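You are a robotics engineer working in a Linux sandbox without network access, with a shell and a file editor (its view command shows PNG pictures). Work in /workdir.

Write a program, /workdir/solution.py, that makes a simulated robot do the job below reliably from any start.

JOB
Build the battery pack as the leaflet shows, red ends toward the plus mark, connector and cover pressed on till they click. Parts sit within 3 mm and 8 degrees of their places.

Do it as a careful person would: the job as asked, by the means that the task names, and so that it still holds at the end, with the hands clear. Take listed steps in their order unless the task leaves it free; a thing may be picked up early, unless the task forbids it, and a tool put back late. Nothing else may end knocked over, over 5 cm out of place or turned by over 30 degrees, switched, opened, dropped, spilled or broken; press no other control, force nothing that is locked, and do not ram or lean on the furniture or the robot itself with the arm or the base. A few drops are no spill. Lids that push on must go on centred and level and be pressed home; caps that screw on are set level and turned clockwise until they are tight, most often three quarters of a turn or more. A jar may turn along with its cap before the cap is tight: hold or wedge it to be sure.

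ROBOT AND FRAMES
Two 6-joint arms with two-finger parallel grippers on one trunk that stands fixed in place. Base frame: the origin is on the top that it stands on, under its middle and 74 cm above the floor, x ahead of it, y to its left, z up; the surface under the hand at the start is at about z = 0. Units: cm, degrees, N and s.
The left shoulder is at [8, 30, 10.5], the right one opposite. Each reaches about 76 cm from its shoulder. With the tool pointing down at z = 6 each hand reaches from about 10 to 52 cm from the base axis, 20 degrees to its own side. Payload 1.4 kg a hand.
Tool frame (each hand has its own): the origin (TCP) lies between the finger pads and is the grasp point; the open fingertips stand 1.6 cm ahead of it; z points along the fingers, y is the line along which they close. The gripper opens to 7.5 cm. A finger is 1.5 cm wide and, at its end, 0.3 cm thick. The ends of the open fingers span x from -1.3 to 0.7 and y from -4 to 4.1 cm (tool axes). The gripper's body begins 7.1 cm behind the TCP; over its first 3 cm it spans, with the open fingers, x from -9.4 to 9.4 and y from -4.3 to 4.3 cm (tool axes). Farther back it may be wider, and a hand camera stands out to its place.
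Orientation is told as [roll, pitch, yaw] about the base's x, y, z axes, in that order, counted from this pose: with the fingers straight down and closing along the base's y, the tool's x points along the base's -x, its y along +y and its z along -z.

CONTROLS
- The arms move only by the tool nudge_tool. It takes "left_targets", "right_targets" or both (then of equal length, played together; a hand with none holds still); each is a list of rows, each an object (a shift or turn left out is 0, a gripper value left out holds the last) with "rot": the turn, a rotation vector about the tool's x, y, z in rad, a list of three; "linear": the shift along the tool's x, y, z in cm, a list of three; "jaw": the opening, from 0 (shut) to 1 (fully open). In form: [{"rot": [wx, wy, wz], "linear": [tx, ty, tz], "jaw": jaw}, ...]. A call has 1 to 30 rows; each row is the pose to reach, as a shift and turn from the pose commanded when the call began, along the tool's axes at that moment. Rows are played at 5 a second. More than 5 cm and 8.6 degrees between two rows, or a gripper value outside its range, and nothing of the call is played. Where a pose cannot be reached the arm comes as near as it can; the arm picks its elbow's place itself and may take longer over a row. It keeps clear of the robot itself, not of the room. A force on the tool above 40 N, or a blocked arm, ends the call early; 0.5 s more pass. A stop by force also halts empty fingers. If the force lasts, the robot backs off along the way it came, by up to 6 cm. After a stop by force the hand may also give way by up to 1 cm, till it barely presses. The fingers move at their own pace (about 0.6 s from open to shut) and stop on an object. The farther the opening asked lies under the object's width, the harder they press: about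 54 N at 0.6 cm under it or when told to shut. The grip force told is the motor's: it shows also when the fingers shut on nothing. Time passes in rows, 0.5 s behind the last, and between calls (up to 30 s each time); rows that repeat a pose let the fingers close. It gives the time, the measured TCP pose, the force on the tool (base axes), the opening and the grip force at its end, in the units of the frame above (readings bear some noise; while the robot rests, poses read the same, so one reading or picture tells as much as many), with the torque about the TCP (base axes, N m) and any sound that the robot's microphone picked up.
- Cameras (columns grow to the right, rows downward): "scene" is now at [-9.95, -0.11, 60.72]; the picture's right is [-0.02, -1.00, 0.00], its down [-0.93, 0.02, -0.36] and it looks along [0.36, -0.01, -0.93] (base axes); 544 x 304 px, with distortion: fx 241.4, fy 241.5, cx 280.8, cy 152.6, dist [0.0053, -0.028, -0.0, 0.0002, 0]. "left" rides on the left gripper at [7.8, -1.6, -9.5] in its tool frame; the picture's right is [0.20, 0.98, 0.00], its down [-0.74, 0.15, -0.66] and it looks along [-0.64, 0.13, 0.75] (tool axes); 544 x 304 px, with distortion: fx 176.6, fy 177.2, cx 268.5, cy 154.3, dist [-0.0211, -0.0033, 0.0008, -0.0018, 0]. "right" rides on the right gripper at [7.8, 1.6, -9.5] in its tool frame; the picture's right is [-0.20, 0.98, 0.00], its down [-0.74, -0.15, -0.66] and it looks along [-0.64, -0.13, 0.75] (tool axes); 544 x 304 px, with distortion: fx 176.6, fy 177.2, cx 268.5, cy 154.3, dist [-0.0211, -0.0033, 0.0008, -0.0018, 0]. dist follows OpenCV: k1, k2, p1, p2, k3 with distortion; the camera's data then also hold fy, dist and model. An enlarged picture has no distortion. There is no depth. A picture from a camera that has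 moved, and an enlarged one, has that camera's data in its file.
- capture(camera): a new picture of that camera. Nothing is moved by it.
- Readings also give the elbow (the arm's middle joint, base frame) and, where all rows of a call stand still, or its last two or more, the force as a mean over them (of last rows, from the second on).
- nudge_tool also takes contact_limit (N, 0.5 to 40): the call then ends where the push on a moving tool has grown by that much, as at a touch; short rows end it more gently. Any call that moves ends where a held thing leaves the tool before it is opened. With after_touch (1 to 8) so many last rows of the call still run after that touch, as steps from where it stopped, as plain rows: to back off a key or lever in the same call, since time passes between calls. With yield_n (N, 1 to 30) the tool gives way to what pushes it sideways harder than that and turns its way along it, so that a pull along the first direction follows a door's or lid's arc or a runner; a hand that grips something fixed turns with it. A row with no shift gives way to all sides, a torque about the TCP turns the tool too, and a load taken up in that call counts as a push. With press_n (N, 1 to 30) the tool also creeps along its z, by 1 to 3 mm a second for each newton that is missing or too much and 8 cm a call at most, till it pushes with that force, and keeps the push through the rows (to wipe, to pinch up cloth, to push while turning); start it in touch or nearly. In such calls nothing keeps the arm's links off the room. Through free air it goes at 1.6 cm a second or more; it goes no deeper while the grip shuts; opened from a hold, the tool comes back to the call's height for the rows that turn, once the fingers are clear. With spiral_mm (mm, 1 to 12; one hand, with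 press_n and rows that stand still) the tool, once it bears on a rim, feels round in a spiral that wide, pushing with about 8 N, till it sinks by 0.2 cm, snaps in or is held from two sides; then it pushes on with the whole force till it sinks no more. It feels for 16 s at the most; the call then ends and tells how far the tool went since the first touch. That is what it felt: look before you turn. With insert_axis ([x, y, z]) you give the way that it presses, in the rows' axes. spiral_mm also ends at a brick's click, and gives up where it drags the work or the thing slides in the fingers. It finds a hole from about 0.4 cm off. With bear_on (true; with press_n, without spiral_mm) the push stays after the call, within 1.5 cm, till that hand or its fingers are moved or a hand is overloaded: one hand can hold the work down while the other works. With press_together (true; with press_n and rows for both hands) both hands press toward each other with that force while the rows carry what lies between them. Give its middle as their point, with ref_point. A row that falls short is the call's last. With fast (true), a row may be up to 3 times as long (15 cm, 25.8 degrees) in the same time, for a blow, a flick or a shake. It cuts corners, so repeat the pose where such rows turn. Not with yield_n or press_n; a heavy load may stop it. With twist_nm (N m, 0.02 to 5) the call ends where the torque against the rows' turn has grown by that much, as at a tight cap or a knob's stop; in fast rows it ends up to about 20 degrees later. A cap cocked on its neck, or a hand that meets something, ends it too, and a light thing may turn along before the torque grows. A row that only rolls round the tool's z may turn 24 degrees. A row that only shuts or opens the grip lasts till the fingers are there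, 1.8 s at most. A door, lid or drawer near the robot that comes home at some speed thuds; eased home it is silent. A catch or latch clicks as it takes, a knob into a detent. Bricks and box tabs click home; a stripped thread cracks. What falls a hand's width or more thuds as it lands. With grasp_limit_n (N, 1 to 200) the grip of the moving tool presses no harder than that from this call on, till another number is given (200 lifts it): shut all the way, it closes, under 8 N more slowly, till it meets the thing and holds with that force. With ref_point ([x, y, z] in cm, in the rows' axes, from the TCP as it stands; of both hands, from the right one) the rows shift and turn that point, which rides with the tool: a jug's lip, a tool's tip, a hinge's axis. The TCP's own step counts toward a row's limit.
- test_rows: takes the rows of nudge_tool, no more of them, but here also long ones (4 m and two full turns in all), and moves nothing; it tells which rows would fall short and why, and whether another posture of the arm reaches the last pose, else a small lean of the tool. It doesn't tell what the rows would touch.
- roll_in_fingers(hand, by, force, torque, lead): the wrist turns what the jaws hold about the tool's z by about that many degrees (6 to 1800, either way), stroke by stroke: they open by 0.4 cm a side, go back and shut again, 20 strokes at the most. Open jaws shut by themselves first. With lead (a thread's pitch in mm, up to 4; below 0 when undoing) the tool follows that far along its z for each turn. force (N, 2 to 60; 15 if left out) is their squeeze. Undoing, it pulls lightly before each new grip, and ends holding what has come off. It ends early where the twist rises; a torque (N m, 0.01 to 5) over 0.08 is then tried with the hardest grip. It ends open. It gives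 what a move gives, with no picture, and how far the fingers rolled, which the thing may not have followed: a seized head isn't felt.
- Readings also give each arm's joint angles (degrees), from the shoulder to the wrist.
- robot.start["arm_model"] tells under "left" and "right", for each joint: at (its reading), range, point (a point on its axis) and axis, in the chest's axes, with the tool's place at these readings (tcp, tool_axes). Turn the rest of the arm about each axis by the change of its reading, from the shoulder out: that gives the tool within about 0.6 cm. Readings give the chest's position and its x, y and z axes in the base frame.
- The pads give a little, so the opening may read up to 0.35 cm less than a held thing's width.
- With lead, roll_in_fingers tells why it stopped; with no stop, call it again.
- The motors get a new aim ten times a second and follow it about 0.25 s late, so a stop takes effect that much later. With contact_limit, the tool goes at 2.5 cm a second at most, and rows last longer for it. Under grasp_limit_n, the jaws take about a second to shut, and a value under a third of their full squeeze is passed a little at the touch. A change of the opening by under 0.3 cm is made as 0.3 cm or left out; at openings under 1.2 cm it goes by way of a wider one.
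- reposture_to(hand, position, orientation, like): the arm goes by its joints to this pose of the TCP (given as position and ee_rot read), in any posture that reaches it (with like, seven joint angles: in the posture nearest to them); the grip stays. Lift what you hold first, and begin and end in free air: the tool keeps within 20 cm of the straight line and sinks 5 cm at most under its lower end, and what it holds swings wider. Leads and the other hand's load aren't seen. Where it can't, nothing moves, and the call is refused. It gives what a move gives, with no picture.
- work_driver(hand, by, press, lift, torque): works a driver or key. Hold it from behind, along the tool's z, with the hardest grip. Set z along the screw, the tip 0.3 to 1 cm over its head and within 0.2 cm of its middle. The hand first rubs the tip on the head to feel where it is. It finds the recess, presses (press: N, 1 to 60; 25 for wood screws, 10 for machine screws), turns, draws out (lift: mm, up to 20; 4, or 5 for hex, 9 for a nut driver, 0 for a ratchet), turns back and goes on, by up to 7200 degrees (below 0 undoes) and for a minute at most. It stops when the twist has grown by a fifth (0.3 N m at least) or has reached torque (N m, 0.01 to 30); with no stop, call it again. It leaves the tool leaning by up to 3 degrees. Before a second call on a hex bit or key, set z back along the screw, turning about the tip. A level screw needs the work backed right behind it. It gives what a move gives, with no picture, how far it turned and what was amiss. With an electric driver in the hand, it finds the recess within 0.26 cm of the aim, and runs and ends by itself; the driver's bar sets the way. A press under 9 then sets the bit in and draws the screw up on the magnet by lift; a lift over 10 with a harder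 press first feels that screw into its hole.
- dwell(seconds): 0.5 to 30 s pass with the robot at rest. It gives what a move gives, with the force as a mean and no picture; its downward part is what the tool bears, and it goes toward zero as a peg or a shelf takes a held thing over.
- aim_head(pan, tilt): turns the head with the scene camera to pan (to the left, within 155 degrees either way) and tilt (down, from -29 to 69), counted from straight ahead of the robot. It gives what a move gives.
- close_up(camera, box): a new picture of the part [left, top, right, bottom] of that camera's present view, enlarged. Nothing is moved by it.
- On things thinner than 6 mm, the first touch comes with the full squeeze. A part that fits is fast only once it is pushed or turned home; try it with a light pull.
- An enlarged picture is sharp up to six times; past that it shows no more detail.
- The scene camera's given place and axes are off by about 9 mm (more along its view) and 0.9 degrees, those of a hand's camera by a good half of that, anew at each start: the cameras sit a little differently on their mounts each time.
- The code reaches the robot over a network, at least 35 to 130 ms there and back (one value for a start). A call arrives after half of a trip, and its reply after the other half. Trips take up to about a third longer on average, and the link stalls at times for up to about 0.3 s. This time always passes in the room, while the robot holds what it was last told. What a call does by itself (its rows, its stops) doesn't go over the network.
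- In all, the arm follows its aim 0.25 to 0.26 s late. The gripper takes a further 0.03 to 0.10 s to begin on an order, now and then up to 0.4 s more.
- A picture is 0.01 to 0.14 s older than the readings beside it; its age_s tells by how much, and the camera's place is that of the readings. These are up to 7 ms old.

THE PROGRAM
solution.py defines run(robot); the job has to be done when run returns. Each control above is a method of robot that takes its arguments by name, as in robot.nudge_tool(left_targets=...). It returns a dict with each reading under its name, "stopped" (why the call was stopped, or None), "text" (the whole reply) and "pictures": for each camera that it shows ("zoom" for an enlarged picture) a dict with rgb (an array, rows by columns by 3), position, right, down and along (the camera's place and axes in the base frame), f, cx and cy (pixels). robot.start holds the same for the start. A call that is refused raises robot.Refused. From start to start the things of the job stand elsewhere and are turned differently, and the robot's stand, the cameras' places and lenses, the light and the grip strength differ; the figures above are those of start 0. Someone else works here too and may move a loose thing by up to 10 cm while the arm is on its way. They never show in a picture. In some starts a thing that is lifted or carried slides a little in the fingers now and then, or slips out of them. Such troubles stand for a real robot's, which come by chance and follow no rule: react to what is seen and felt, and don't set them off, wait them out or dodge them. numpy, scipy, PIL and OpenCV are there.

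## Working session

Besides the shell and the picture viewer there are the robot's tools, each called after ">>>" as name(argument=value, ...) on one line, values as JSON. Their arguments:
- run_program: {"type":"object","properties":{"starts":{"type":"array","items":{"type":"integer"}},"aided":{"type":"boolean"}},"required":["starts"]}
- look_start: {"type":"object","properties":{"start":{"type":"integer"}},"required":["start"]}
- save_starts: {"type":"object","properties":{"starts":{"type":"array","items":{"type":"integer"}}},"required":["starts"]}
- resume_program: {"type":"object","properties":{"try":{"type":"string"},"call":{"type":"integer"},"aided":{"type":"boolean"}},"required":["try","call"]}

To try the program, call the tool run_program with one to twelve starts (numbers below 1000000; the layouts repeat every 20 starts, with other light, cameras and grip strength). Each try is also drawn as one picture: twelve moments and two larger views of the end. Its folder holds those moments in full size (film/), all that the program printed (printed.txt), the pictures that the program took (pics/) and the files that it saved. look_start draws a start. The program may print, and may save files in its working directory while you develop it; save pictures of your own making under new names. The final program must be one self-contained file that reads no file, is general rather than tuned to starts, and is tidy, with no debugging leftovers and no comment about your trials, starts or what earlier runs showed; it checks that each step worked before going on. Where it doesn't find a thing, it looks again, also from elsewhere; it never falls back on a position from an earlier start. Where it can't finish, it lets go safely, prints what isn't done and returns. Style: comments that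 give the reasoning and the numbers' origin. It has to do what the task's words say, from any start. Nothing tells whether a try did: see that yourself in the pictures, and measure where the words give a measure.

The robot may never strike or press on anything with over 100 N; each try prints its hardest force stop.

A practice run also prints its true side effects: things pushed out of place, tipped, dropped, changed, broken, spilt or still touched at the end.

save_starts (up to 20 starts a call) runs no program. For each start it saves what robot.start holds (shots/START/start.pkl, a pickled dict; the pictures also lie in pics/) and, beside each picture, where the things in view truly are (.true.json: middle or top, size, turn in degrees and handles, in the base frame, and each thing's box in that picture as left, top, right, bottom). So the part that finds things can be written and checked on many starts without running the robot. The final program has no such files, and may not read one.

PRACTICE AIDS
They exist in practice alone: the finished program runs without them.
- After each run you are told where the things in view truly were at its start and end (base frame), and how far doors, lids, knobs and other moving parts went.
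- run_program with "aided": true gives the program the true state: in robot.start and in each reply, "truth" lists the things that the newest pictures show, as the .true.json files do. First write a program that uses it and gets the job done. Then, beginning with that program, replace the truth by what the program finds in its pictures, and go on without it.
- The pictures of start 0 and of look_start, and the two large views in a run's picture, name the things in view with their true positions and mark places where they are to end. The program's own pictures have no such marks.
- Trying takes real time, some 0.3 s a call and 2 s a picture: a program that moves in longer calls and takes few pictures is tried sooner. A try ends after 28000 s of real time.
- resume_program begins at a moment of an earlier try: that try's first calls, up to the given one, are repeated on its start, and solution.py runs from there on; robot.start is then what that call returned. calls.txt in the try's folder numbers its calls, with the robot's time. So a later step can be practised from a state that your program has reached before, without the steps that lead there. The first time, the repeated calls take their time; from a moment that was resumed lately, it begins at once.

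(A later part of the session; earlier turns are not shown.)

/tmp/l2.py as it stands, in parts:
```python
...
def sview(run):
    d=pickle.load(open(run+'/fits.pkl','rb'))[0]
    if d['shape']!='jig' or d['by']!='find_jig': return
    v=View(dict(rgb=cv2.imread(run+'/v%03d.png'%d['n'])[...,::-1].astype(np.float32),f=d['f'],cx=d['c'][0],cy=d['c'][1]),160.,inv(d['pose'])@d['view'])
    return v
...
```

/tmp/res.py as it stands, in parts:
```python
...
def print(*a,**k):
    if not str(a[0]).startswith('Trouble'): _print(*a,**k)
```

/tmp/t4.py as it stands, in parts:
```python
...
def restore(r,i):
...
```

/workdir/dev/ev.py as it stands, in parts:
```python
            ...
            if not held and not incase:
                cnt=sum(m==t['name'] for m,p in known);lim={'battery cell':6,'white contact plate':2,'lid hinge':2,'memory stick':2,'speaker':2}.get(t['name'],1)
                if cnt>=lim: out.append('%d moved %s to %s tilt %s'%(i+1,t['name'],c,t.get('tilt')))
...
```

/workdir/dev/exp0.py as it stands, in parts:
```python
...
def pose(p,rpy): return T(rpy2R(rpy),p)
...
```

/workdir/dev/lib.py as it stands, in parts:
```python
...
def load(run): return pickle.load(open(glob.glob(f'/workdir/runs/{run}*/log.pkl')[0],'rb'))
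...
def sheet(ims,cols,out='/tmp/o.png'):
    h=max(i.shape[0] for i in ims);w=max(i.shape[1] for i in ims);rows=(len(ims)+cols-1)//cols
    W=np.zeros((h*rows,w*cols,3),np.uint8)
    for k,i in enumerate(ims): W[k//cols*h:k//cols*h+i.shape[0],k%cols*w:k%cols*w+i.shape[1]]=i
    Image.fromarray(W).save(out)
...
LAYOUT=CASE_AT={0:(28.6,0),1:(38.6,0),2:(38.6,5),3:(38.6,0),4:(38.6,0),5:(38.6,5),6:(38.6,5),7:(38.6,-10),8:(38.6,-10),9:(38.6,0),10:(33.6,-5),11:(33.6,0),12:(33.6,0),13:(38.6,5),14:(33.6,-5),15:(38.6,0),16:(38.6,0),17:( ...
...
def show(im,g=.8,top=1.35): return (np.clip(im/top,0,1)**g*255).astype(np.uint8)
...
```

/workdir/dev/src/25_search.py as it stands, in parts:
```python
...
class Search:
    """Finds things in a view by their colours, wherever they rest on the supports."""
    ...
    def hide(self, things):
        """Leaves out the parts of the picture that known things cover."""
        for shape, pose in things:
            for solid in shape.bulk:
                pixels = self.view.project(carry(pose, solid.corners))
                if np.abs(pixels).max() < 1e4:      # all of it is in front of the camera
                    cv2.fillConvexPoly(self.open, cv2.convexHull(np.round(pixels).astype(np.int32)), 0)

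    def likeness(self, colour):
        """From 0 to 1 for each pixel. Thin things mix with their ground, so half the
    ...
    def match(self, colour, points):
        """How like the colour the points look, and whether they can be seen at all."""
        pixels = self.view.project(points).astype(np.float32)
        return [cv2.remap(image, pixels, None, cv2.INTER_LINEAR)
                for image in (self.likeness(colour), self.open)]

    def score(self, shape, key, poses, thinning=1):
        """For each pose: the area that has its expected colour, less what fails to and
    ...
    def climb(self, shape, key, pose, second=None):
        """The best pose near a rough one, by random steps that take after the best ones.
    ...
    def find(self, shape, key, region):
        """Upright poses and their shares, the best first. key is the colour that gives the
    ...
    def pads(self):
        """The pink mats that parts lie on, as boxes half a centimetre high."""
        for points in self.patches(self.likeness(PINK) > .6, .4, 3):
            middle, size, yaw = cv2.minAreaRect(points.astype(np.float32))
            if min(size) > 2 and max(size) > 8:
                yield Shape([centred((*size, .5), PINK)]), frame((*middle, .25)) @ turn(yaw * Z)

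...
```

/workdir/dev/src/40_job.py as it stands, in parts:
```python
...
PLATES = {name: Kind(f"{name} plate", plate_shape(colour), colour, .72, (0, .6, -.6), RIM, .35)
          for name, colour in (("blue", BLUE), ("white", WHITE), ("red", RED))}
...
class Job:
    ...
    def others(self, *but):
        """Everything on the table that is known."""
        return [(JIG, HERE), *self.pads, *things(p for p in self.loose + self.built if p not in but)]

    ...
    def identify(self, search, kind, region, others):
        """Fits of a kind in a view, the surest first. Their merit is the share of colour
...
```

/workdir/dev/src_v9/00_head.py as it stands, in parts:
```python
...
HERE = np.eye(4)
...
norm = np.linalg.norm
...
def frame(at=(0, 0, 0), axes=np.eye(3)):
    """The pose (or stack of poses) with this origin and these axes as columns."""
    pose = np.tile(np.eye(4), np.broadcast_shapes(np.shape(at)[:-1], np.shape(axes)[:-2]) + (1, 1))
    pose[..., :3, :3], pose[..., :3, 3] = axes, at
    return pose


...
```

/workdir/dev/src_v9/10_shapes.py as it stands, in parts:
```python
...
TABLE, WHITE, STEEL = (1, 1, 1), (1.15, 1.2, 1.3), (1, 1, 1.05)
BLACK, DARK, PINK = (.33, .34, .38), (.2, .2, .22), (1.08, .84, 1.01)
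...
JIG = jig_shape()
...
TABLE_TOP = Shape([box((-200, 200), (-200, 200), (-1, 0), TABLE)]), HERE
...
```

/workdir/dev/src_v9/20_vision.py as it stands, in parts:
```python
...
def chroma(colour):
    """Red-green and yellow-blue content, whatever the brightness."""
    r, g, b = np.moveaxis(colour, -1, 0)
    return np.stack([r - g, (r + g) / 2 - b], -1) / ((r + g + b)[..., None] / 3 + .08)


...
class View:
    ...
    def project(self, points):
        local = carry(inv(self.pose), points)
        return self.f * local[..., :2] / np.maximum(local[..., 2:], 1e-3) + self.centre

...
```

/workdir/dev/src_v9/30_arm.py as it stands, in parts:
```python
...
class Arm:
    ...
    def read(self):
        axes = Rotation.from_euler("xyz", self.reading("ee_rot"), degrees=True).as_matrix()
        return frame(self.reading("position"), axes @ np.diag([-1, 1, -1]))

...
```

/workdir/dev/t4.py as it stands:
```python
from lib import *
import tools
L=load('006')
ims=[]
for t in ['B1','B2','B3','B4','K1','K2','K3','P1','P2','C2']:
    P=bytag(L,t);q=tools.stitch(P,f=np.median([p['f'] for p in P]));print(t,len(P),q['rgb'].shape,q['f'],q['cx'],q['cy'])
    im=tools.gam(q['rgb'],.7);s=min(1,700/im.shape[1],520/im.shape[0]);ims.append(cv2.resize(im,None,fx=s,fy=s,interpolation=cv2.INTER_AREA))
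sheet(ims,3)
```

View /tmp/o.png

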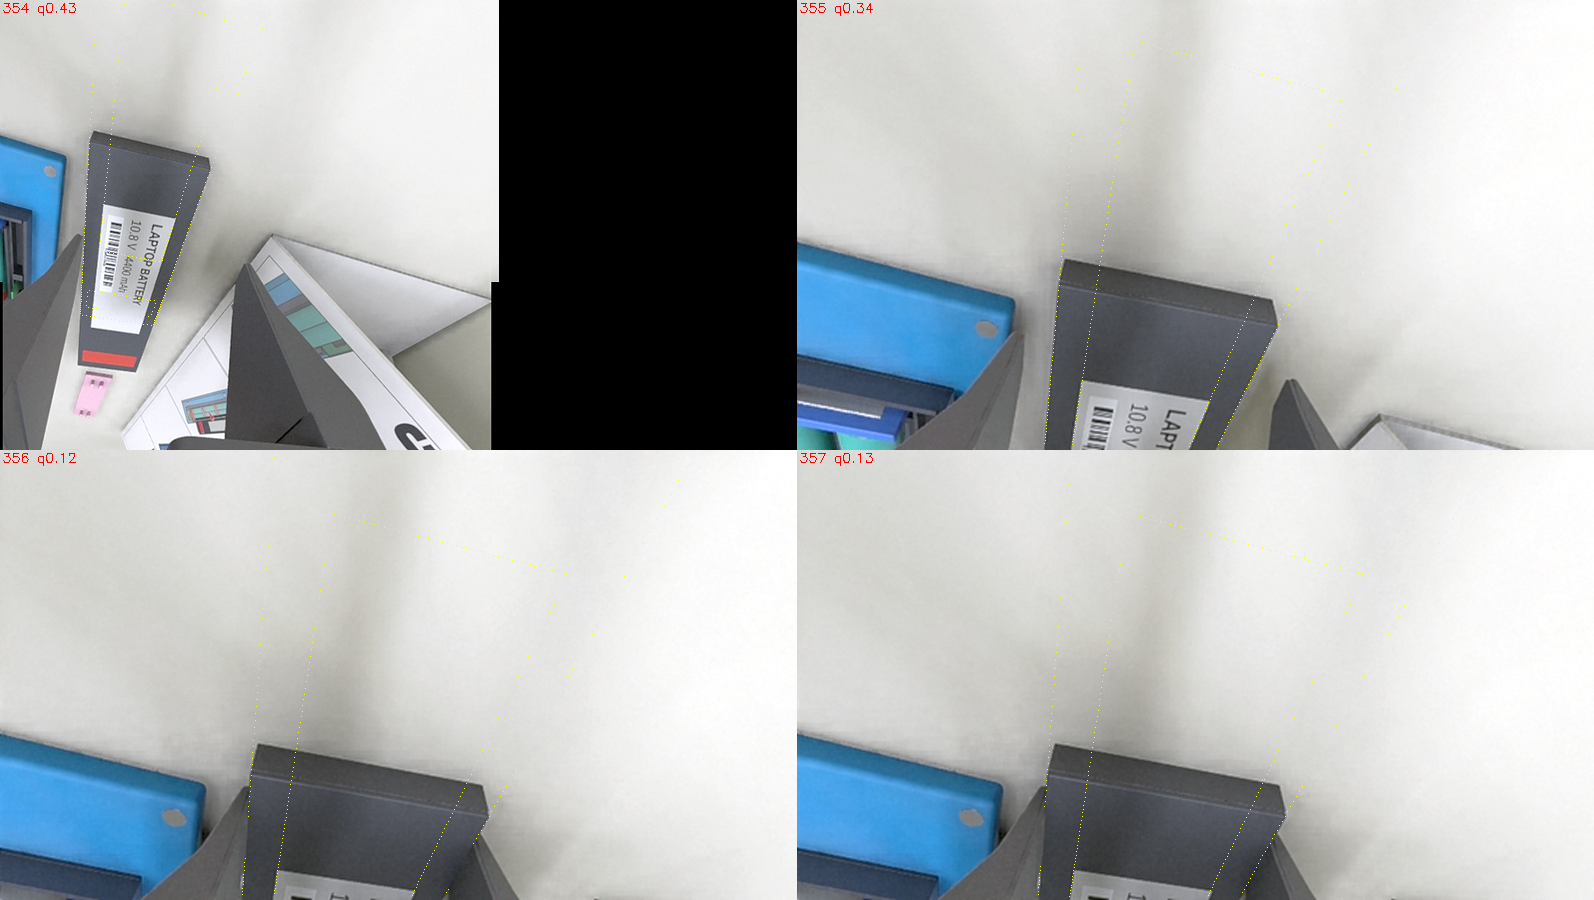

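```bash
cd /workdir && cat > /tmp/s1.py <<'E'
import glob,re,collections,numpy as np
S=collections.defaultdict(list)
for f in sorted(glob.glob('/workdir/runs/0[4-6]*/notes.txt')):
    if int(f.split('/')[-2][:3])<46: continue
    kind=None;ident=None;rec=None
    for l in open(f):
        m=re.match(r'\[(\d+)\] pick \w+ (.*) t=',l)
        if m: kind=m[2];rec=dict(run=f.split('/')[-2],n=int(m[1]),q=None,last=None,load=None,ident=None);S[kind].append(rec);continue
        if not rec: continue
        m=re.search(r'identify [a-z ]+ (\[.*\])',l)
        if m and rec['ident'] is None and rec['q'] is None: rec['ident']=max([x[0] for x in eval(m[1])] or [0])
        m=re.search(r'sighted (\[[^]]*\])',l)
        if m and rec['q'] is None: rec['q']=eval(m[1])[-1]
        m=re.search(r'last .* q([\d.]+)',l)
        if m and rec['last'] is None: rec['last']=float(m[1])
        m=re.search(r'load q([\d.]+)',l)
        if m and rec['load'] is None and rec['last'] is not None: rec['load']=float(m[1])
        if re.search(r'\] (plan|place|TROUBLE|set_down)',l): rec['end']=l.split()[1];rec=None
for k,v in S.items():
    ok=[r for r in v if r['load'] is not None]
    print(k,len(v),len(ok))
    for key in('ident','q','last','load'):
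        a=np.sort([r[key] for r in ok]);print('   ',key,a[:8],np.percentile(a,[5,50]).round(2))
    print('    rest',[(r['ident'],r['q'],r['last'],r.get('end','')[:2]) for r in v if r['load'] is None and (r['q'] or 0)>.3 and (r['ident'] or 0)<.45][:14])
import pickle;pickle.dump(dict(S),open('/tmp/s1.pkl','wb'))
E
python3 /tmp/s1.py
```

```text
connector 237 216
    ident [0.68 0.68 0.7  0.72 0.72 0.72 0.73 0.73] [0.74 0.82]
    q [0.81 0.82 0.82 0.83 0.83 0.83 0.83 0.84] [0.84 0.93]
    last [0.43 0.44 0.51 0.63 0.68 0.71 0.71 0.72] [0.73 0.82]
    load [0.39 0.51 0.56 0.56 0.57 0.57 0.58 0.59] [0.65 0.81]
    rest [(0.29, 0.31, None, 'TR')]
board 241 207
    ident [0. 0. 0. 0. 0. 0. 0. 0.] [0.   0.32]
    q [0.49 0.49 0.5  0.51 0.52 0.53 0.53 0.53] [0.54 0.65]
    last [0.42 0.45 0.46 0.47 0.47 0.48 0.48 0.5 ] [0.51 0.68]
    load [0.38 0.41 0.42 0.45 0.46 0.46 0.46 0.47] [0.48 0.63]
    rest [(0.3, 0.66, 0.57, 'TR'), (0.21, 0.53, 0.61, 'TR'), (0.3, 0.69, None, 'pl'), (0.43, 0.81, None, 'pl'), (0.19, 0.53, 0.56, 'TR'), (0.32, 0.62, 0.52, 'TR'), (0.22, 0.49, 0.57, 'TR'), (0.31, 0.72, None, 'pl'), (0.36, 0.79, 0.79, 'TR'), (0.37, 0.64, 0.63, 'TR'), (0.34, 0.72, None, 'pl'), (0.41, 0.68, 0.58, 'TR'), (0.26, 0.62, 0.61, 'TR'), (0.32, 0.63, 0.52, 'TR')]
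blue plate 202 198
    ident [0.28 0.29 0.3  0.32 0.32 0.32 0.32 0.32] [0.37 0.5 ]
    q [0.44 0.51 0.52 0.52 0.54 0.57 0.58 0.58] [0.65 0.85]
    last [0.35 0.37 0.38 0.38 0.39 0.4  0.4  0.4 ] [0.41 0.59]
    load [0.35 0.35 0.35 0.38 0.38 0.38 0.38 0.39] [0.39 0.54]
    rest [(0.32, 0.47, None, 'TR'), (0.41, 0.6, None, 'TR')]
white plate 459 388
    ident [0.   0.   0.   0.18 0.2  0.22 0.24 0.27] [0.33 0.56]
    q [0.47 0.49 0.54 0.54 0.54 0.55 0.55 0.55] [0.57 0.63]
    last [0.36 0.36 0.37 0.37 0.4  0.42 0.43 0.43] [0.47 0.64]
    load [0.38 0.42 0.42 0.42 0.44 0.44 0.45 0.46] [0.49 0.61]
    rest [(0.19, 0.37, None, 'pl'), (0, 0.34, None, 'TR'), (0.43, 0.43, None, 'pl'), (0.11, 0.44, 0.42, 'TR'), (0, 0.32, None, 'TR'), (0.22, 0.44, None, 'pl'), (0.13, 0.42, 0.58, 'TR'), (0.44, 0.57, None, 'pl'), (0.11, 0.34, None, 'TR'), (0.37, 0.52, None, 'pl'), (0.37, 0.42, None, 'pl'), (0, 0.9, 0.83, 'TR'), (0.35, 0.46, 0.65, 'TR'), (0.11, 0.9, 0.83, 'TR')]
red plate 192 191
    ident [0.45 0.49 0.51 0.53 0.54 0.56 0.57 0.57] [0.58 0.73]
    q [0.59 0.6  0.63 0.65 0.68 0.69 0.71 0.72] [0.73 0.89]
    last [0.47 0.47 0.5  0.51 0.52 0.52 0.52 0.52] [0.52 0.62]
    load [0.42 0.42 0.43 0.43 0.44 0.45 0.45 0.46] [0.46 0.56]
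    rest []
cell 1173 1170
    ident [0.23 0.25 0.26 0.27 0.28 0.28 0.32 0.32] [0.37 0.54]
    q [0.35 0.36 0.36 0.36 0.37 0.38 0.38 0.38] [0.44 0.64]
    last [0.32 0.38 0.4  0.4  0.43 0.44 0.46 0.46] [0.54 0.66]
    load [0.35 0.36 0.37 0.37 0.38 0.4  0.41 0.42] [0.5  0.64]
    rest [(0.43, 0.51, 0.56, 'TR'), (0.26, 0.34, None, 'TR'), (0.28, 0.35, None, 'TR')]
cover 301 224
    ident [0. 0. 0. 0. 0. 0. 0. 0.] [0.3  0.66]
    q [0.43 0.51 0.53 0.66 0.67 0.76 0.8  0.84] [0.85 1.  ]
    last [0.34 0.36 0.43 0.49 0.52 0.66 0.68 0.73] [0.76 1.  ]
    load [0.   0.   0.07 0.09 0.12 0.18 0.25 0.36] [0.66 0.96]
    rest [(0, 0.32, None, 'pl'), (0, 1.0, None, 'pl'), (0.42, 0.78, None, 'pl'), (0.06, 0.68, 0.84, 'TR'), (0, 1.0, None, 'TR'), (0.3, 0.64, 0.2, 'pl'), (0.35, 0.5, None, 'pl'), (0.3, 0.5, None, 'pl'), (0, 0.73, 0.72, 'TR'), (0.13, 0.41, None, 'pl'), (0.37, 1.0, None, 'pl'), (0.29, 0.61, 0.23, 'TR'), (0.23, 0.4, None, 'pl'), (0, 0.87, 0.7, 'TR')]
```

```bash
cd /workdir && cat > /tmp/s2.py <<'E'
import pickle
S=pickle.load(open('/tmp/s1.pkl','rb'))
for r in S['cover']:
    if min(x for x in (r['q'],r['last'],r['load'],9) if x is not None)<.62 and (r['q'] or 0)>.3: print(*r.values())
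print()
for r in S['white plate']:
    if (r['q'] or 0)>.3 and ((r['ident'] or 0)<.27 or r['q']<.52): print(*r.values())
E
python3 /tmp/s2.py
```

```text
050_start1014 412 0.32 None None 0 plan
053_start4020 468 1.0 0.18 None 0.66 TROUBLE
054_start5000 996 0.67 0.43 0.18 0.19 place
054_start5002 746 0.64 0.2 None 0.3 plan
054_start5002 969 0.5 None None 0.35 plan
054_start5002 974 0.8 0.66 0.0 0 TROUBLE
054_start5002 1038 0.92 0.97 0.0 0.6 TROUBLE
054_start5002 1191 0.5 None None 0.3 plan
054_start5002 1329 0.41 None None 0.13 plan
054_start5004 559 0.88 0.52 0.07 0.28 TROUBLE
054_start5004 622 0.61 0.23 None 0.29 TROUBLE
054_start5004 658 0.4 None None 0.23 plan
054_start5006 1076 0.51 0.8 0.58 0 place
054_start5006 1262 0.55 None None 0.33 plan
054_start5006 1265 0.47 None None 0.33 plan
054_start5007 835 0.53 0.36 0.25 0 place
054_start5008 529 0.58 None None 0.38 plan
054_start5010 1383 0.88 0.75 0.09 0.3 TROUBLE
054_start5011 1123 0.66 0.49 0.36 0 place
054_start5011 1298 0.57 None None 0.37 plan
054_start5011 1302 0.86 0.75 0.55 0 place
061_start7009 449 1.0 0.05 None 0.61 plan
063_start7109 490 0.43 0.34 0.12 0 place

047_start76 393 0.37 None None 0.19 plan
047_start76 501 0.34 None None 0 TROUBLE
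047_start76 591 0.43 None None 0.43 plan
047_start76 593 0.44 0.42 None 0.11 TROUBLE
047_start76 651 0.32 None None 0 TROUBLE
047_start76 753 0.44 None None 0.22 plan
047_start76 755 0.48 None None 0.47 TROUBLE
047_start76 787 0.42 0.58 None 0.13 TROUBLE
050_start1020 193 0.34 None None 0.11 TROUBLE
052_start3009 142 0.6 0.58 0.53 0 place
056_start5026 146 0.47 0.47 0.62 0.18 place
058_start6002 140 0.57 0.52 0.55 0.22 place
061_start7009 164 0.63 0.55 0.59 0.24 place
062_start7002 149 0.64 0.68 0.64 0.2 place
062_start7060 149 0.42 None None 0.37 plan
062_start7060 230 0.9 0.83 None 0 TROUBLE
062_start7060 269 0.46 0.65 None 0.35 TROUBLE
062_start7060 315 0.9 0.83 None 0.11 TROUBLE
062_start7060 351 0.89 0.72 None 0 TROUBLE
062_start7060 387 0.57 0.7 None 0 TROUBLE
062_start7060 434 0.84 None None 0 plan
062_start7060 455 0.84 0.73 None 0 TROUBLE
062_start7060 499 0.92 0.84 None 0.13 TROUBLE
062_start7060 535 0.68 0.68 None 0 TROUBLE
062_start7060 575 0.83 0.65 None 0 TROUBLE
062_start7060 696 0.87 None None 0 TROUBLE
062_start7060 721 0.86 0.66 None 0.07 TROUBLE
062_start7060 778 0.77 0.87 None 0.22 TROUBLE
062_start7060 832 0.48 0.64 None 0 TROUBLE
062_start7060 880 0.95 None None 0.24 TROUBLE
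063_start7060 144 0.42 0.32 None 0.15 TROUBLE
063_start7060 183 0.41 None None 0.24 plan
063_start7060 185 0.43 0.32 None 0.14 TROUBLE
063_start7060 243 0.39 None None 0 plan
063_start7060 247 0.32 None None 0 plan
063_start7106 142 0.49 0.53 0.57 0 place
063_start7109 145 0.58 0.61 0.65 0 place
```

```bash
cd /workdir && cat /tmp/t4.py | head -30; cat > /tmp/w1.py <<'E'
exec(open('/tmp/l2.py').read().split("if __name__")[0])
v=sview('/workdir/runs/063_start7060')
s0=Search(v,[TABLE_TOP]);pads=list(s0.pads())
s=Search(v,[TABLE_TOP,*pads]);k=PLATES['white']
for y in (-6.5,-22.1):
    p=frame((-12.3,y,1.4));print(s.score(k.shape,WHITE,p[None]),s.climb(k.shape,WHITE,p)[:2])
u=v.project(np.array([(-5,50,0),(-18,-28,0),(5,50,0)]));lo=u.min(0).astype(int);hi=u.max(0).astype(int)
ims=[show(v.image),(np.dstack([s.likeness(WHITE)]*3)*255).astype(np.uint8),(np.dstack([np.clip(s.bright-.5,0,1)]*3)*255).astype(np.uint8)]
sheet([cv2.resize(i[lo[1]:hi[1],lo[0]:hi[0]],None,fx=1.5,fy=1.5) for i in ims],1)
E
python3 /tmp/w1.py
```

```text
exec(open('dev/lib.py').read())
np.set_printoptions(precision=1,suppress=True,linewidth=200)
def restore(r,i):
    S=pickle.load(open('runs/%s/states.pkl'%r,'rb'));s=S[i]
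    class R:
        start=S['start'];Refused=KeyError
    J=Job(R());g=J.rig;g.readings.update(s['readings']);g.base=s['base']
    K={k.name:k for k in (BOARD,CELL,CONNECTOR,COVER,*PLATES.values())};SE=[x for st in STEPS for x in st]
    for a,d in zip(g.arms,s['arms']): a.__dict__.update(d)
    J.loose,J.built=([Part(K[n],p) for n,p in s[k]] for k in('loose','built'));J.open=[SE[i] for i in s['open']]
    J.pads=[(Shape([Solid(c,PINK)]),p) for c,p in s['pads']];J.leaflets=[(Shape([Solid(c,WHITE)]),p) for c,p in s['leaflets']]
    J.busy={a.side:a for a in g.arms}.get(s['busy']);J.clearings=s['clearings']
    return J
if __name__=='__main__':
  for r,i in (('061_start7000',59),('060_start6160',57)):
    J=restore(r,i);arm,part,grasp,seat,pose=J.plan(STEPS[0])
    def swing(arm,end,gap=None):
        print(r,'end',end,'err',arm.error(end[None]), 'base term',np.linalg.solve(arm.stiffness,arm.evidence)[:3])
        pts=np.vstack(hand_points(arm.gap));pw=np.vstack(hand_points(7.2))
        for joints in J.routes(arm.joints,end):
            h=arm.hands_at(joints);rd=J.rig.base@arm.linkage.forward(joints)[0]
            c=[clearance(J.tall,carry(a,p)) for a in (h,rd) for p in (pts,pw)]
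            print('  ',[('%.1f'%x.min(),'%.0f'%np.sum(np.maximum(2.5-x,0)**4)) for x in c])
    J.swing=swing;J.park=lambda but=None:None
    J.step_aside(arm,part.kind,part.kind.raised(part.pose)@grasp)
(array([0.587]), array([0.767])) (np.float64(0.6966673958902032), np.float64(0.8465191511932851))
(array([0.53]), array([0.746])) (np.float64(0.5872105331012112), np.float64(0.7892669857775768))
```

View /tmp/o.png

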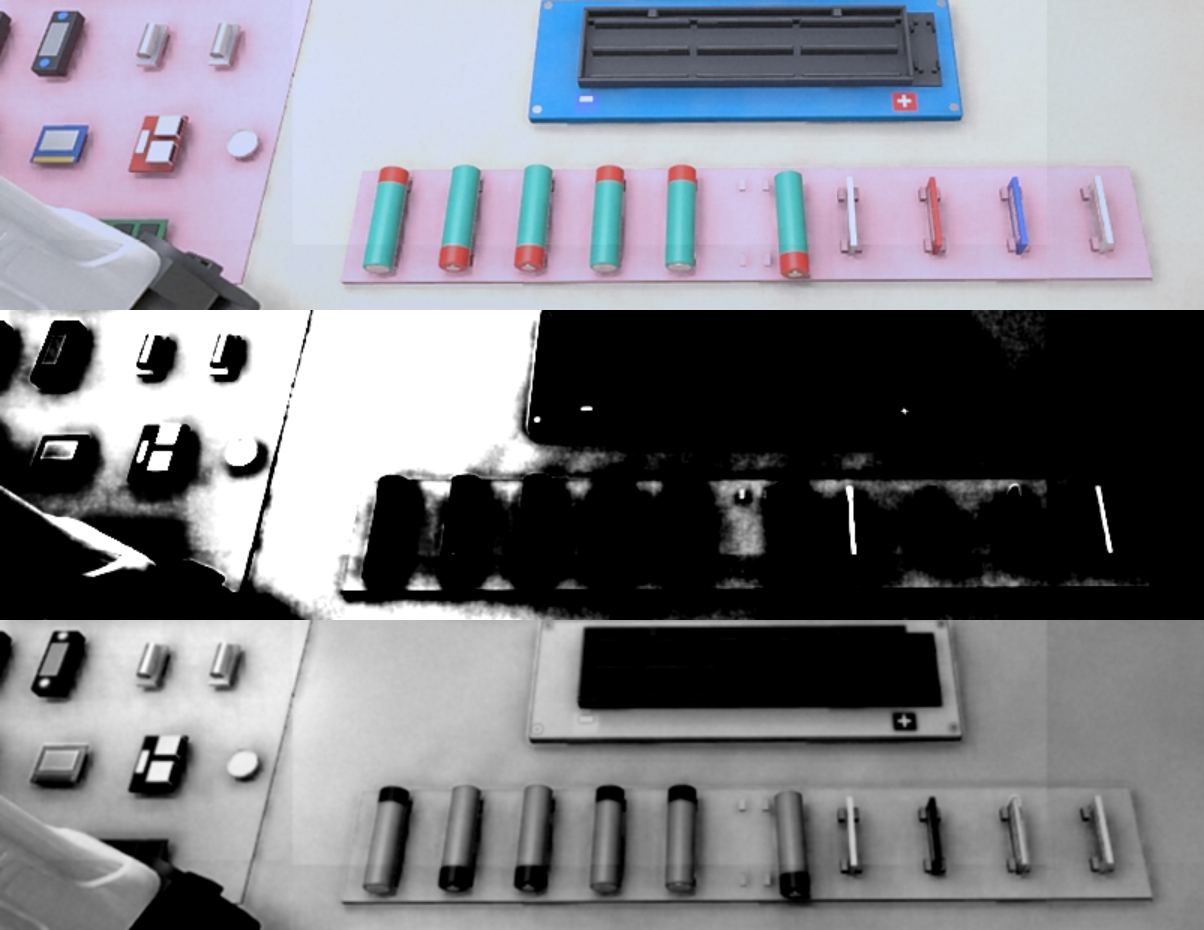

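```bash
cd /workdir && cat dev/src/30_arm.py
```

```text
# -------------------------------------------------------------------------------- arms

JOINTS = [0, 1, 3, 4, 5, 6]         # the third of the seven readings belongs to no joint
FULL_GAP, WIDE = 7.5, 7.2
# Joints 2 to 5 with the hand pointing down, 12 cm up and 24 or 15 cm from the arm's base.
DRAWN_IN = np.array([[2.6, 103, 74.3, 90], [-17.2, 120.3, 76.9, 90]])
PARKED = np.r_[-65, DRAWN_IN[0], 0]         # swung outward, clear of the head's view


def skew(vectors):
    return np.cross(np.eye(3), vectors[..., None, :])


class Linkage:
    """An arm's joints as the robot reads them. Works on whole stacks of poses."""

    def __init__(self, start, side):
        model, chest = start["arm_model"][side], start["chest position"]
        self.at, self.range, self.points, axes = (
            np.array(model[key])[JOINTS] for key in ("at", "range", "point", "axis"))
        self.points, self.axes = self.points + chest, unit(axes)
        self.tool = frame(np.add(model["tcp"], chest),
                          Rotation.from_matrix(np.transpose(model["tool_axes"])).as_matrix())

    def forward(self, joints):
        """The tool's poses, and their shift and turn for a degree of each joint."""
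        change = np.radians(joints - self.at)[..., None, None]
        cross = skew(self.axes)
        links = np.tile(np.eye(4), joints.shape + (1, 1))
        links[..., :3, :3] += np.sin(change) * cross + (1 - np.cos(change)) * (cross @ cross)
        links[..., :3, 3] = self.points - (links[..., :3, :3] @ self.points[..., None])[..., 0]
        for i in range(1, 6):
            links[:, i] = links[:, i - 1] @ links[:, i]
        poses = links[:, 5] @ self.tool
        axes = (links[..., :3, :3] @ self.axes[..., None])[..., 0]
        points = (links[..., :3, :3] @ self.points[..., None])[..., 0] + links[..., :3, 3]
        shifts = np.radians(np.cross(axes, poses[:, None, :3, 3] - points))
        return poses, np.concatenate([shifts, axes], 2).transpose(0, 2, 1)

    def inverse(self, goals):
        """Joint angles for the goals, and the degrees left to the nearest joint's end
        (below 0 where a goal is out of reach)."""
        offset = goals[:, :2, 3] - self.points[0, :2]
        bearing = np.degrees(np.arctan2(offset[:, 1], offset[:, 0]))
        yaw = np.degrees(np.arctan2(-goals[:, 0, 1], goals[:, 1, 1]))
        joints = np.tile([0., 25, 85, 60, 90, 0], (len(goals), 1))
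        sense = np.sign(self.axes[0, 2])        # the left arm is the right one's mirror image
        joints[:, 0], joints[:, 5] = sense * bearing, sense * ((bearing - yaw + 180) % 360 - 180)
        weight = np.array([1, 1, 1, .3, .3, .3])        # a degree counts as 3 mm
        for _ in range(25):
            poses, jacobian = self.forward(joints)
            miss, jacobian = between(poses, goals) * weight, jacobian * weight[:, None]
            back = jacobian.transpose(0, 2, 1)
            step = np.linalg.solve(back @ jacobian + 1e-4 * np.eye(6), back @ miss[..., None])
            step = step[..., 0] / np.maximum(1, np.abs(step).max(1) / 15)
            joints = np.clip(joints + step, *self.range.T)
            if np.abs(step).max() < 1e-3:
                break
        room = np.minimum(joints - self.range[:, 0], self.range[:, 1] - joints).min(1)
        return joints, np.where(norm(miss, axis=1) < .02, room, -1)


class Arm:
    """One arm: where its hand truly is, and how to bring it somewhere."""

    # What the readings may be off by: the base's place, each joint's zero, the hand's seat
    # on the wrist, and the sag of the three lifting joints for 30 cm of reach.
    DOUBT = np.r_[1.5, 1.5, .2, 1.5, 1, 1.5, 3, 2.5, 2.5, .4, .4, .3, .7, .7, 1, .5, .5, .5]
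    PLAY = np.array([.07, .07, .07, .15, .15, .15])         # left over by the gears' play

    def __init__(self, rig, side):
        self.rig, self.side = rig, side
        self.linkage = Linkage(rig.readings, side)
        self.commanded = self.read
        self.mount = inv(self.read) @ camera_pose(rig.readings["pictures"][side])
        self.stiffness, self.evidence = np.diag(1 / self.DOUBT ** 2), np.zeros(len(self.DOUBT))
        self.last_joints, self.last_rest = self.joints, np.zeros(6)
        self.load = self.grip = None        # the held part, and its pose in the tool frame
        self.met_jig = False

    # -- readings

    def reading(self, name):
        return self.rig.readings[f"{self.side}_{name}"]

    @property
    def read(self):
        axes = Rotation.from_euler("xyz", self.reading("ee_rot"), degrees=True).as_matrix()
        return frame(self.reading("position"), axes @ np.diag([-1, 1, -1]))

    @property
    def joints(self):
        return np.array(self.reading("joint angles"))[JOINTS]

    @property
    def gap(self):
        return self.reading("finger_gap")

    def grips(self, width):
        """The pads give by up to 0.35 cm, and empty fingers shut to nothing."""
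        return max(width - .4, .05) < self.gap < width + .25

    def unload(self):
        """Gives the held part, as lying where the hand has it now."""
        part, self.load = self.load, None
        part.pose = self.hand @ self.grip
        return part

    # -- from readings to the truth and back

    def error_terms(self, joints):
        poses, jacobian = self.linkage.forward(joints)
        seat = np.zeros_like(jacobian)
        seat[:, :3, :3] = seat[:, 3:, 3:] = poses[:, :3, :3]
        reach = norm(poses[:, :2, 3] - self.linkage.points[0, :2], axis=1)[:, None, None]
        base = np.broadcast_to(np.eye(6, 3), (len(joints), 6, 3))
        return np.concatenate([base, jacobian, seat, jacobian[..., 1:4] * (reach / 30 - 1)], 2)

    def error(self, joints):
        """Shift and turn from the read to the true hand. What the fitted terms left
        unexplained at the last look still holds nearby."""
        near = np.exp(-.5 * np.sum(((joints - self.last_joints) / 15) ** 2, 1))
        fitted = np.linalg.solve(self.stiffness, self.evidence)
        return self.error_terms(joints) @ fitted + near[:, None] * self.last_rest

    def learn(self, true_hand):
        """Takes in where a look at the jig has shown the hand to be."""
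        joints = self.joints[None]
        terms, seen = self.error_terms(joints)[0], between(self.read, inv(self.rig.base) @ true_hand)
        # A second look from the same posture tells nothing new about the terms.
        if not self.evidence.any() or norm(joints - self.last_joints) > 6:
            self.stiffness += terms.T @ (terms / self.PLAY[:, None] ** 2)
            self.evidence += terms.T @ (seen / self.PLAY ** 2)
        self.last_joints = joints[0]
        self.last_rest = seen - terms @ np.linalg.solve(self.stiffness, self.evidence)

    def move_origin(self, by):
        """Takes in that the TCP lies elsewhere than thought, seen from the hand's camera."""
        self.mount = frame(-by) @ self.mount
        self.evidence += self.stiffness[:, 9:12] @ by       # the terms of the hand's seat

    @property
    def hand(self):
        return self.rig.base @ moved(self.read, self.error(self.joints[None])[0])

    @property
    def fingers(self):
        return fingers_shape(round(max(self.gap, 0), 2)), self.hand

    @property
    def tips(self):
        return carry(self.hand, hand_points(self.gap)[0])

    @property
    def limbs(self):
        """The arm's rough bulk, for what it hides from the head's camera."""
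        wrist = carry(self.read, np.array([[-4.4, 0, -24], [-2, 0, -2]]))
        ends = [self.linkage.points[1], np.array(self.reading("elbow")), *wrist]
        return Shape([rod(a, b, 7) for a, b in zip(ends, ends[1:])]), self.rig.base

    def look(self, points=None, zoom=1.):
        return self.rig.look(self.side, self.hand @ self.mount, points, zoom)

    def hands_at(self, joints):
        return self.rig.base @ moved(self.linkage.forward(joints)[0], self.error(joints))

    def solve(self, hands):
        """Readings, joint angles and room to the joints' ends with the hand at these poses."""
        readings = goals = inv(self.rig.base) @ hands
        joints, room = self.linkage.inverse(goals)
        for _ in range(2):
            readings = moved(goals, -self.error(joints))
            joints, room = self.linkage.inverse(readings)
        return readings, joints, room

    # -- moving

    def rows(self, poses, longest=(4.5, 8)):
        """Poses on straight lines from the commanded pose through the given ones."""
        rows = [self.commanded]
        for pose in poses:
            start, step = rows[-1], between(rows[-1], pose)
            count = int(np.ceil(max(norm(step[:3]) / longest[0], norm(step[3:]) / longest[1], 1)))
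            rows += [moved(start, step * (i + 1) / count) for i in range(count)]
        return rows[1:]

    def targets(self, rows, gap=None):
        jaw = {} if gap is None else {"jaw": float(np.clip(gap / FULL_GAP, 0, 1))}
        steps = between(np.eye(4), inv(self.commanded) @ np.array(rows))
        return {f"{self.side}_targets": [
            {"linear": step[:3].tolist(), "rot": np.radians(step[3:]).tolist(), **jaw}
            for step in steps]}

    def play(self, poses, gap=None, longest=(4.5, 8)):
        """Commands read poses; true if nothing stopped the arm short of the last one."""
        rows = self.rows(poses, longest)
        while rows:
            batch, rows = rows[:30], rows[30:]
            reply = self.rig.call("nudge_tool", **self.targets(batch, gap))
            stopped = reply["stopped"] or "as far as the arm can" in reply["text"]
            self.commanded = batch[-1]
            if stopped:
                self.relax()
            if self.load and gap is None and not self.grips(self.load.kind.span(inv(self.grip))):
                part = self.unload()
                raise Trouble(f"the {part.kind.name} has slipped out of the fingers", part)
            if stopped:
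                return False
        return True

    def relax(self):
        """Commands the pose that is read. That takes the force off whatever the hand bears
        on; and after a press or a stop it is the only way to know the command again."""
        self.commanded = self.read
        try:
            self.rig.call("reposture_to", hand=self.side, position=self.reading("position"),
                          orientation=self.reading("ee_rot"), like=self.reading("joint angles"))
        except self.rig.robot.Refused:
            pass

    def set_gap(self, gap):
        """A stop by force halts the fingers as well, so then they are told again."""
        for _ in range(3):
            if self.play([self.commanded] * 2, gap):
                return

    def shift(self, by, **options):
        """A straight move from the commanded pose."""
        return self.play([shifted(self.commanded, by @ self.rig.base[:3, :3])], **options)

    def trim(self, hand, tolerance=.05):
        """Brings the hand exactly to a pose nearby.

        A joint sticks up to 0.5 degrees short of its aim and then jumps, so the aim is
        moved on by most of what is missing till the readings agree.
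        """
        goal = self.solve(hand[None])[0][0]
        lead = between(goal, self.commanded)
        for attempt in range(7):
            miss = between(self.read, goal)
            if norm(miss[:2]) < tolerance and abs(miss[2]) < .18 and norm(miss[3:]) < .45:
                break
            lead = np.clip(lead + .7 * miss, -.6, .6) if attempt or norm(miss[:3]) < .6 else 0 * miss
            if not self.play([moved(goal, lead)] * 2, longest=(.8, 4)):
                raise Trouble("the hand was stopped short of its place")
        note("   trimmed", between(self.read, goal)) if norm(between(self.read, goal)[:3]) > .25 else 0
        if norm(between(self.read, goal)[:3]) > .7:
            self.relax()
            raise Trouble("something holds the hand off its place")


class Rig:
    """The robot: its calls, its newest readings and its cameras."""

    def __init__(self, robot):
        self.robot, self.readings = robot, dict(robot.start)
        self.cameras = robot.start["pictures"]
        self.tints = {name: table_colour(picture) for name, picture in self.cameras.items()}
        self.base, self.latched = HERE, False
        # A picture that shows too little can leave the sums without a solution: a ValueError.
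        self.mishaps = Trouble, robot.Refused, ValueError
        self.arms = [Arm(self, side) for side in ("left", "right")]

    def partner(self, arm):
        return self.arms[1 - self.arms.index(arm)]

    def call(self, name, **arguments):
        reply = getattr(self.robot, name)(**arguments)
        self.readings.update(reply)
        # A catch snaps as it takes and pops as it lets go.
        for sound in re.findall("snap|click|pop", "".join(re.findall("heard:.*", reply["text"]))):
            self.latched = sound != "pop"
        return reply

    def look(self, camera, pose=None, points=None, zoom=1.):
        """A view from the camera at this pose, enlarged round the points (or all over)."""
        wide = self.cameras[camera]
        size = np.array(wide["rgb"].shape[1::-1], float)
        low, high, extent = np.zeros(2), size, size / zoom
        boxes = [[*low, *high]] if points is None and zoom > 1 else []
        if points is not None:
            local = carry(inv(pose), points)
            flat = np.clip(local[:, :2] / np.maximum(local[:, 2:], .1), -1.8, 1.8)
            flat *= 1 + wide["dist"][0] * np.sum(flat ** 2, 1, keepdims=True)
            pixels = np.clip(wide["f"] * flat + (wide["cx"], wide["cy"]), 0, size)
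            low, high = pixels.min(0), pixels.max(0)
        # As few tiles as cover it, overlapping by a twentieth.
        count = np.ceil(np.maximum((high - low) / extent - .05, .01) / .95 - 1e-6).astype(int)
        places = [(a + b) / 2 + (np.arange(n) - (n - 1) / 2) * .95 * e - e / 2
                  for a, b, n, e in zip(low, high, count, extent)]
        for corner in itertools.product(*places):
            corner = np.clip(corner, 0, size - extent)
            boxes.append([*corner, *(corner + extent)])
        tiles = [self.call("close_up", camera=camera, box=list(map(float, box)))["pictures"]["zoom"]
                 for box in boxes]
        picture = stitched(tiles)
        pixels = picture["rgb"][::5, ::5].reshape(-1, 3) / self.tints[camera]
        bare = pixels[(norm(chroma(pixels), axis=1) < .06) & (pixels[:, 1] > .7), 1]
        level = np.percentile(bare, 65) if len(bare) > len(pixels) / 20 else 1.2
        return View(picture, self.tints[camera] * level,
                    self.base @ camera_pose(tiles[0]) if pose is None else pose)
```

```bash
cd /workdir && cat > /tmp/w2.py <<'E'
exec(open('/tmp/l2.py').read().split("if __name__")[0])
exec(open('/tmp/t4.py').read().split("if __name__")[0].split('\n',2)[2])
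note=lambda *a:None
def loose_init(self,view,supports,W=[.5]):
    _I(self,view,supports)
    image = cv2.GaussianBlur(view.image, (0, 0), .7)
    small = cv2.resize(image, None, fx=1 / 8, fy=1 / 8, interpolation=cv2.INTER_AREA)
    ground = np.min([norm((chroma(small) - chroma(np.array(c)))*(1,W[0]), axis=2) for c in (TABLE, PINK)], 0)
    bare = ((ground < .06) & (small[..., 2] > .55)).astype(np.float32)
    sums = [cv2.GaussianBlur(a, (0, 0), view.f / 100) + 1e-3 for a in (bare * small[..., 2], bare)]
    self.bright = image[..., 2] / cv2.resize(sums[0] / sums[1], tuple(view.size))
_I=Search.__init__
def test(run):
    v=sview('runs/'+run)
    S=pickle.load(open('runs/%s/states.pkl'%run,'rb'));i=min(k for k in S if k!='start')
    J=restore(run,i);C=pickle.load(open('runs/%s/calls.pkl'%run,'rb'))
    rd={}
    for n,k,r in C[:v_n(run)]: rd.update(r)
    J.rig.readings.update(rd)
    tr=[t for n,k,r in C[:v_n(run)] for t in r.get('truth') or [] if t['name']=='white contact plate']
    L=np.array([*LAYOUT[int(run.split('start')[1])%20]])-(.3,0)
    tr=np.unique(np.round([t['centre'][:2] for t in tr],1),axis=0)-L
    J.loose=[p for p in J.loose if p.kind not in (PLATES['white'],PLATES['red'])]
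    out=[]
    for init in (_I,loose_init):
        Search.__init__=init
        search = Search(v, [TABLE_TOP, *J.pads])
        search.hide([*[a.limbs for a in J.rig.arms], (JIG, HERE), *J.tall]);search.hide([(p.kind.halo, p.pose) for p in J.loose])
        f=J.identify(search,PLATES['white'],J.near_work,J.others())
        d=[norm(tr-x.pose[:2,3],axis=1) for m,x in f]
        out.append(([max([m for (m,x),e in zip(f,d) if e[j]<1.2] or [0]) for j in range(len(tr))],max([m for (m,x),e in zip(f,d) if e.min()>2.5] or [0])))
    return out
def v_n(run): return pickle.load(open('runs/'+run+'/fits.pkl','rb'))[0]['n']
if __name__=='__main__':
    k=int(sys.argv[1]);R={}
    runs=[os.path.basename(r) for r in sorted(glob.glob('runs/0[4-6]*_start*')) if int(os.path.basename(r)[:3])>=47][::-1]
    t=time.time()
    for run in runs[k::2]:
        if time.time()-t>500: break
        try: R[run]=test(run)
        except Exception as e: R[run]=repr(e)
    pickle.dump(R,open('/tmp/w2_%d.pkl'%k,'wb'))
E
export OMP_NUM_THREADS=1; (python3 /tmp/w2.py 0 & python3 /tmp/w2.py 1; wait); cat > /tmp/w3.py <<'E'
import pickle,numpy as np
R={**pickle.load(open('/tmp/w2_0.pkl','rb')),**pickle.load(open('/tmp/w2_1.pkl','rb'))}
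print(len(R),[(r,x) for r,x in R.items() if isinstance(x,str)][:3]);R={r:x for r,x in R.items() if not isinstance(x,str)}
for j in range(len(next(iter(R.values())))):
    T=sorted((round(float(m),2),r) for r,x in R.items() for m in x[j][0]);P=sorted(((round(float(x[j][1]),2),r) for r,x in R.items()),reverse=True)
    print(j,len(T),'true',T[:8],np.percentile([t[0] for t in T],[5,25,50]));print('   phantom',P[:8],np.percentile([t[0] for t in P],[95,75,50]))
E
python3 /tmp/w3.py
```

```text
119 []
0 238 true [(0.0, '062_start7060'), (0.0, '062_start7060'), (0.0, '063_start7060'), (0.0, '063_start7060'), (0.44, '057_start5104'), (0.44, '061_start7004'), (0.45, '056_start5017'), (0.47, '063_start7101')] [0.48 0.56 0.64]
   phantom [(0.55, '062_start7060'), (0.53, '054_start5008'), (0.41, '055_start5008'), (0.37, '063_start7060'), (0.32, '060_start6040'), (0.31, '063_start7104'), (0.31, '060_start6028'), (0.31, '059_start6024')] [0.31 0.21 0.16]
1 238 true [(0.0, '062_start7060'), (0.0, '062_start7060'), (0.0, '063_start7060'), (0.44, '057_start5117'), (0.45, '056_start5017'), (0.46, '061_start7004'), (0.46, '063_start7109'), (0.47, '057_start5104')] [0.48   0.5625 0.65  ]
   phantom [(0.51, '062_start7060'), (0.38, '063_start7060'), (0.32, '058_start6000'), (0.32, '056_start5040'), (0.31, '063_start7104'), (0.31, '060_start6040'), (0.31, '059_start6024'), (0.3, '055_start5004')] [0.31 0.19 0.17]
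```

```bash
cd /workdir && cat > /tmp/w4.py <<'E'
exec(open('/tmp/w2.py').read().split("if __name__")[0])
run='063_start7060'
v=sview('runs/'+run);S=pickle.load(open('runs/%s/states.pkl'%run,'rb'));i=min(k for k in S if k!='start')
J=restore(run,i);C=pickle.load(open('runs/%s/calls.pkl'%run,'rb'));rd={}
for n,k,r in C[:v_n(run)]: rd.update(r)
J.rig.readings.update(rd);J.loose=[p for p in J.loose if p.kind not in (PLATES['white'],PLATES['red'])]
ims=[]
for W in (1,.5,.35):
    loose_init.__defaults__=([W],);Search.__init__=loose_init
    s = Search(v, [TABLE_TOP, *J.pads])
    s.hide([*[a.limbs for a in J.rig.arms], (JIG, HERE), *J.tall]);s.hide([(p.kind.halo, p.pose) for p in J.loose])
    m=(s.likeness(WHITE)*s.open>.5).astype(np.uint8);t=cv2.morphologyEx(m,cv2.MORPH_TOPHAT,np.ones((30,30)))
    ims.append(cv2.resize(np.dstack([m*255,t*255,(s.open*80).astype(np.uint8)]),None,fx=.45,fy=.45,interpolation=cv2.INTER_AREA))
    print(W,[(round(float(sh),2),*p[:2,3].round(1).tolist()) for p,sh in s.find(PLATES['white'].shape,WHITE,J.near_work)])
sheet(ims,2)
E
python3 /tmp/w4.py
```

```text
Traceback (most recent call last):
  File "/tmp/w4.py", line 1, in <module>
    exec(open('/tmp/w2.py').read().split("if __name__")[0])
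    ~~~~^^^^^^^^^^^^^^^^^^^^^^^^^^^^^^^^^^^^^^^^^^^^^^^^^^^
  File "<string>", line 1
    exec(open('/tmp/l2.py').read().split("
                                         ^
SyntaxError: unterminated string literal (detected at line 1)
```

View /tmp/o.png

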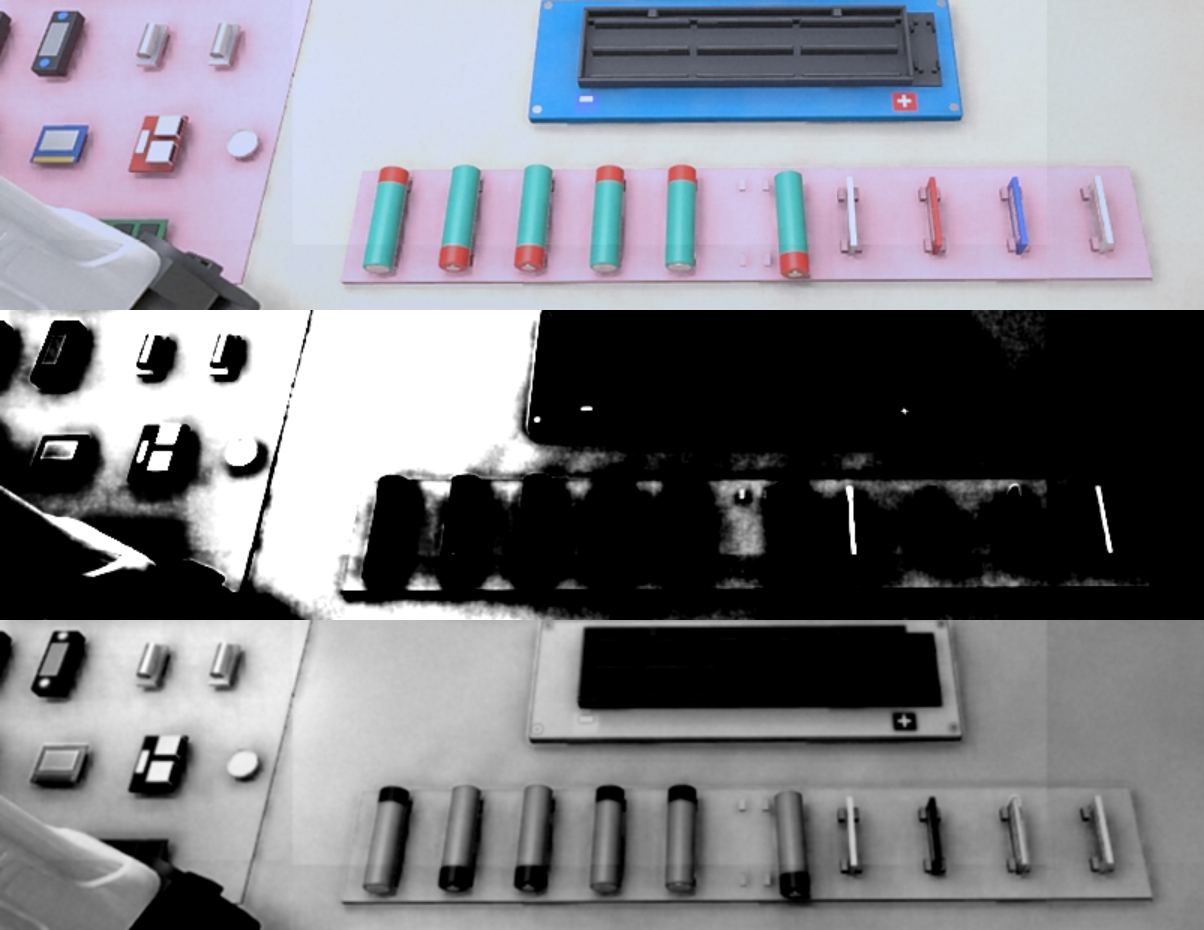

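```bash
cd /workdir && sed -i "1s/.*/exec(open('\/tmp\/w2.py').read().rsplit('if __name__',1)[0])/" /tmp/w4.py && python3 /tmp/w4.py
```

```text
1 [(0.9, 9.2, -3.8), (0.9, 2.0, 40.7), (0.89, 9.1, -6.2), (0.89, -14.1, 25.4), (0.85, -8.4, 21.0), (0.84, -0.5, 42.3), (0.84, -1.1, 37.6), (0.83, -12.3, 24.6), (0.81, -6.3, 33.9), (0.8, -1.8, 36.9), (0.79, 0.5, 42.5), (0.78, -0.3, 40.7), (0.76, 11.9, 23.5), (0.75, -3.1, 36.1), (0.75, -11.6, 26.6)]
0.5 [(0.9, 1.7, 40.6), (0.88, 4.9, 30.6), (0.87, 1.9, 38.4), (0.87, 1.6, 41.5), (0.86, -0.3, 42.3), (0.86, -12.0, -6.5), (0.84, -5.6, 33.0), (0.83, -0.9, 37.7), (0.82, 1.5, 42.1), (0.81, -5.8, 32.4), (0.81, -0.3, 41.2), (0.8, -0.1, 42.7), (0.8, 2.2, 33.9), (0.79, 0.9, 42.4), (0.78, -2.1, 37.0), (0.74, 11.0, -2.7)]
0.35 [(0.89, 1.9, 38.4), (0.89, 1.5, 41.4), (0.87, -11.9, -6.5), (0.86, -0.3, 42.4), (0.83, -2.5, 39.7), (0.82, 0.9, 42.3), (0.76, 1.7, 43.6), (0.76, 2.0, 36.6), (0.76, 2.4, 43.5), (0.73, -3.0, 37.4), (0.68, 1.2, 40.8), (0.67, -7.6, 34.0)]
```

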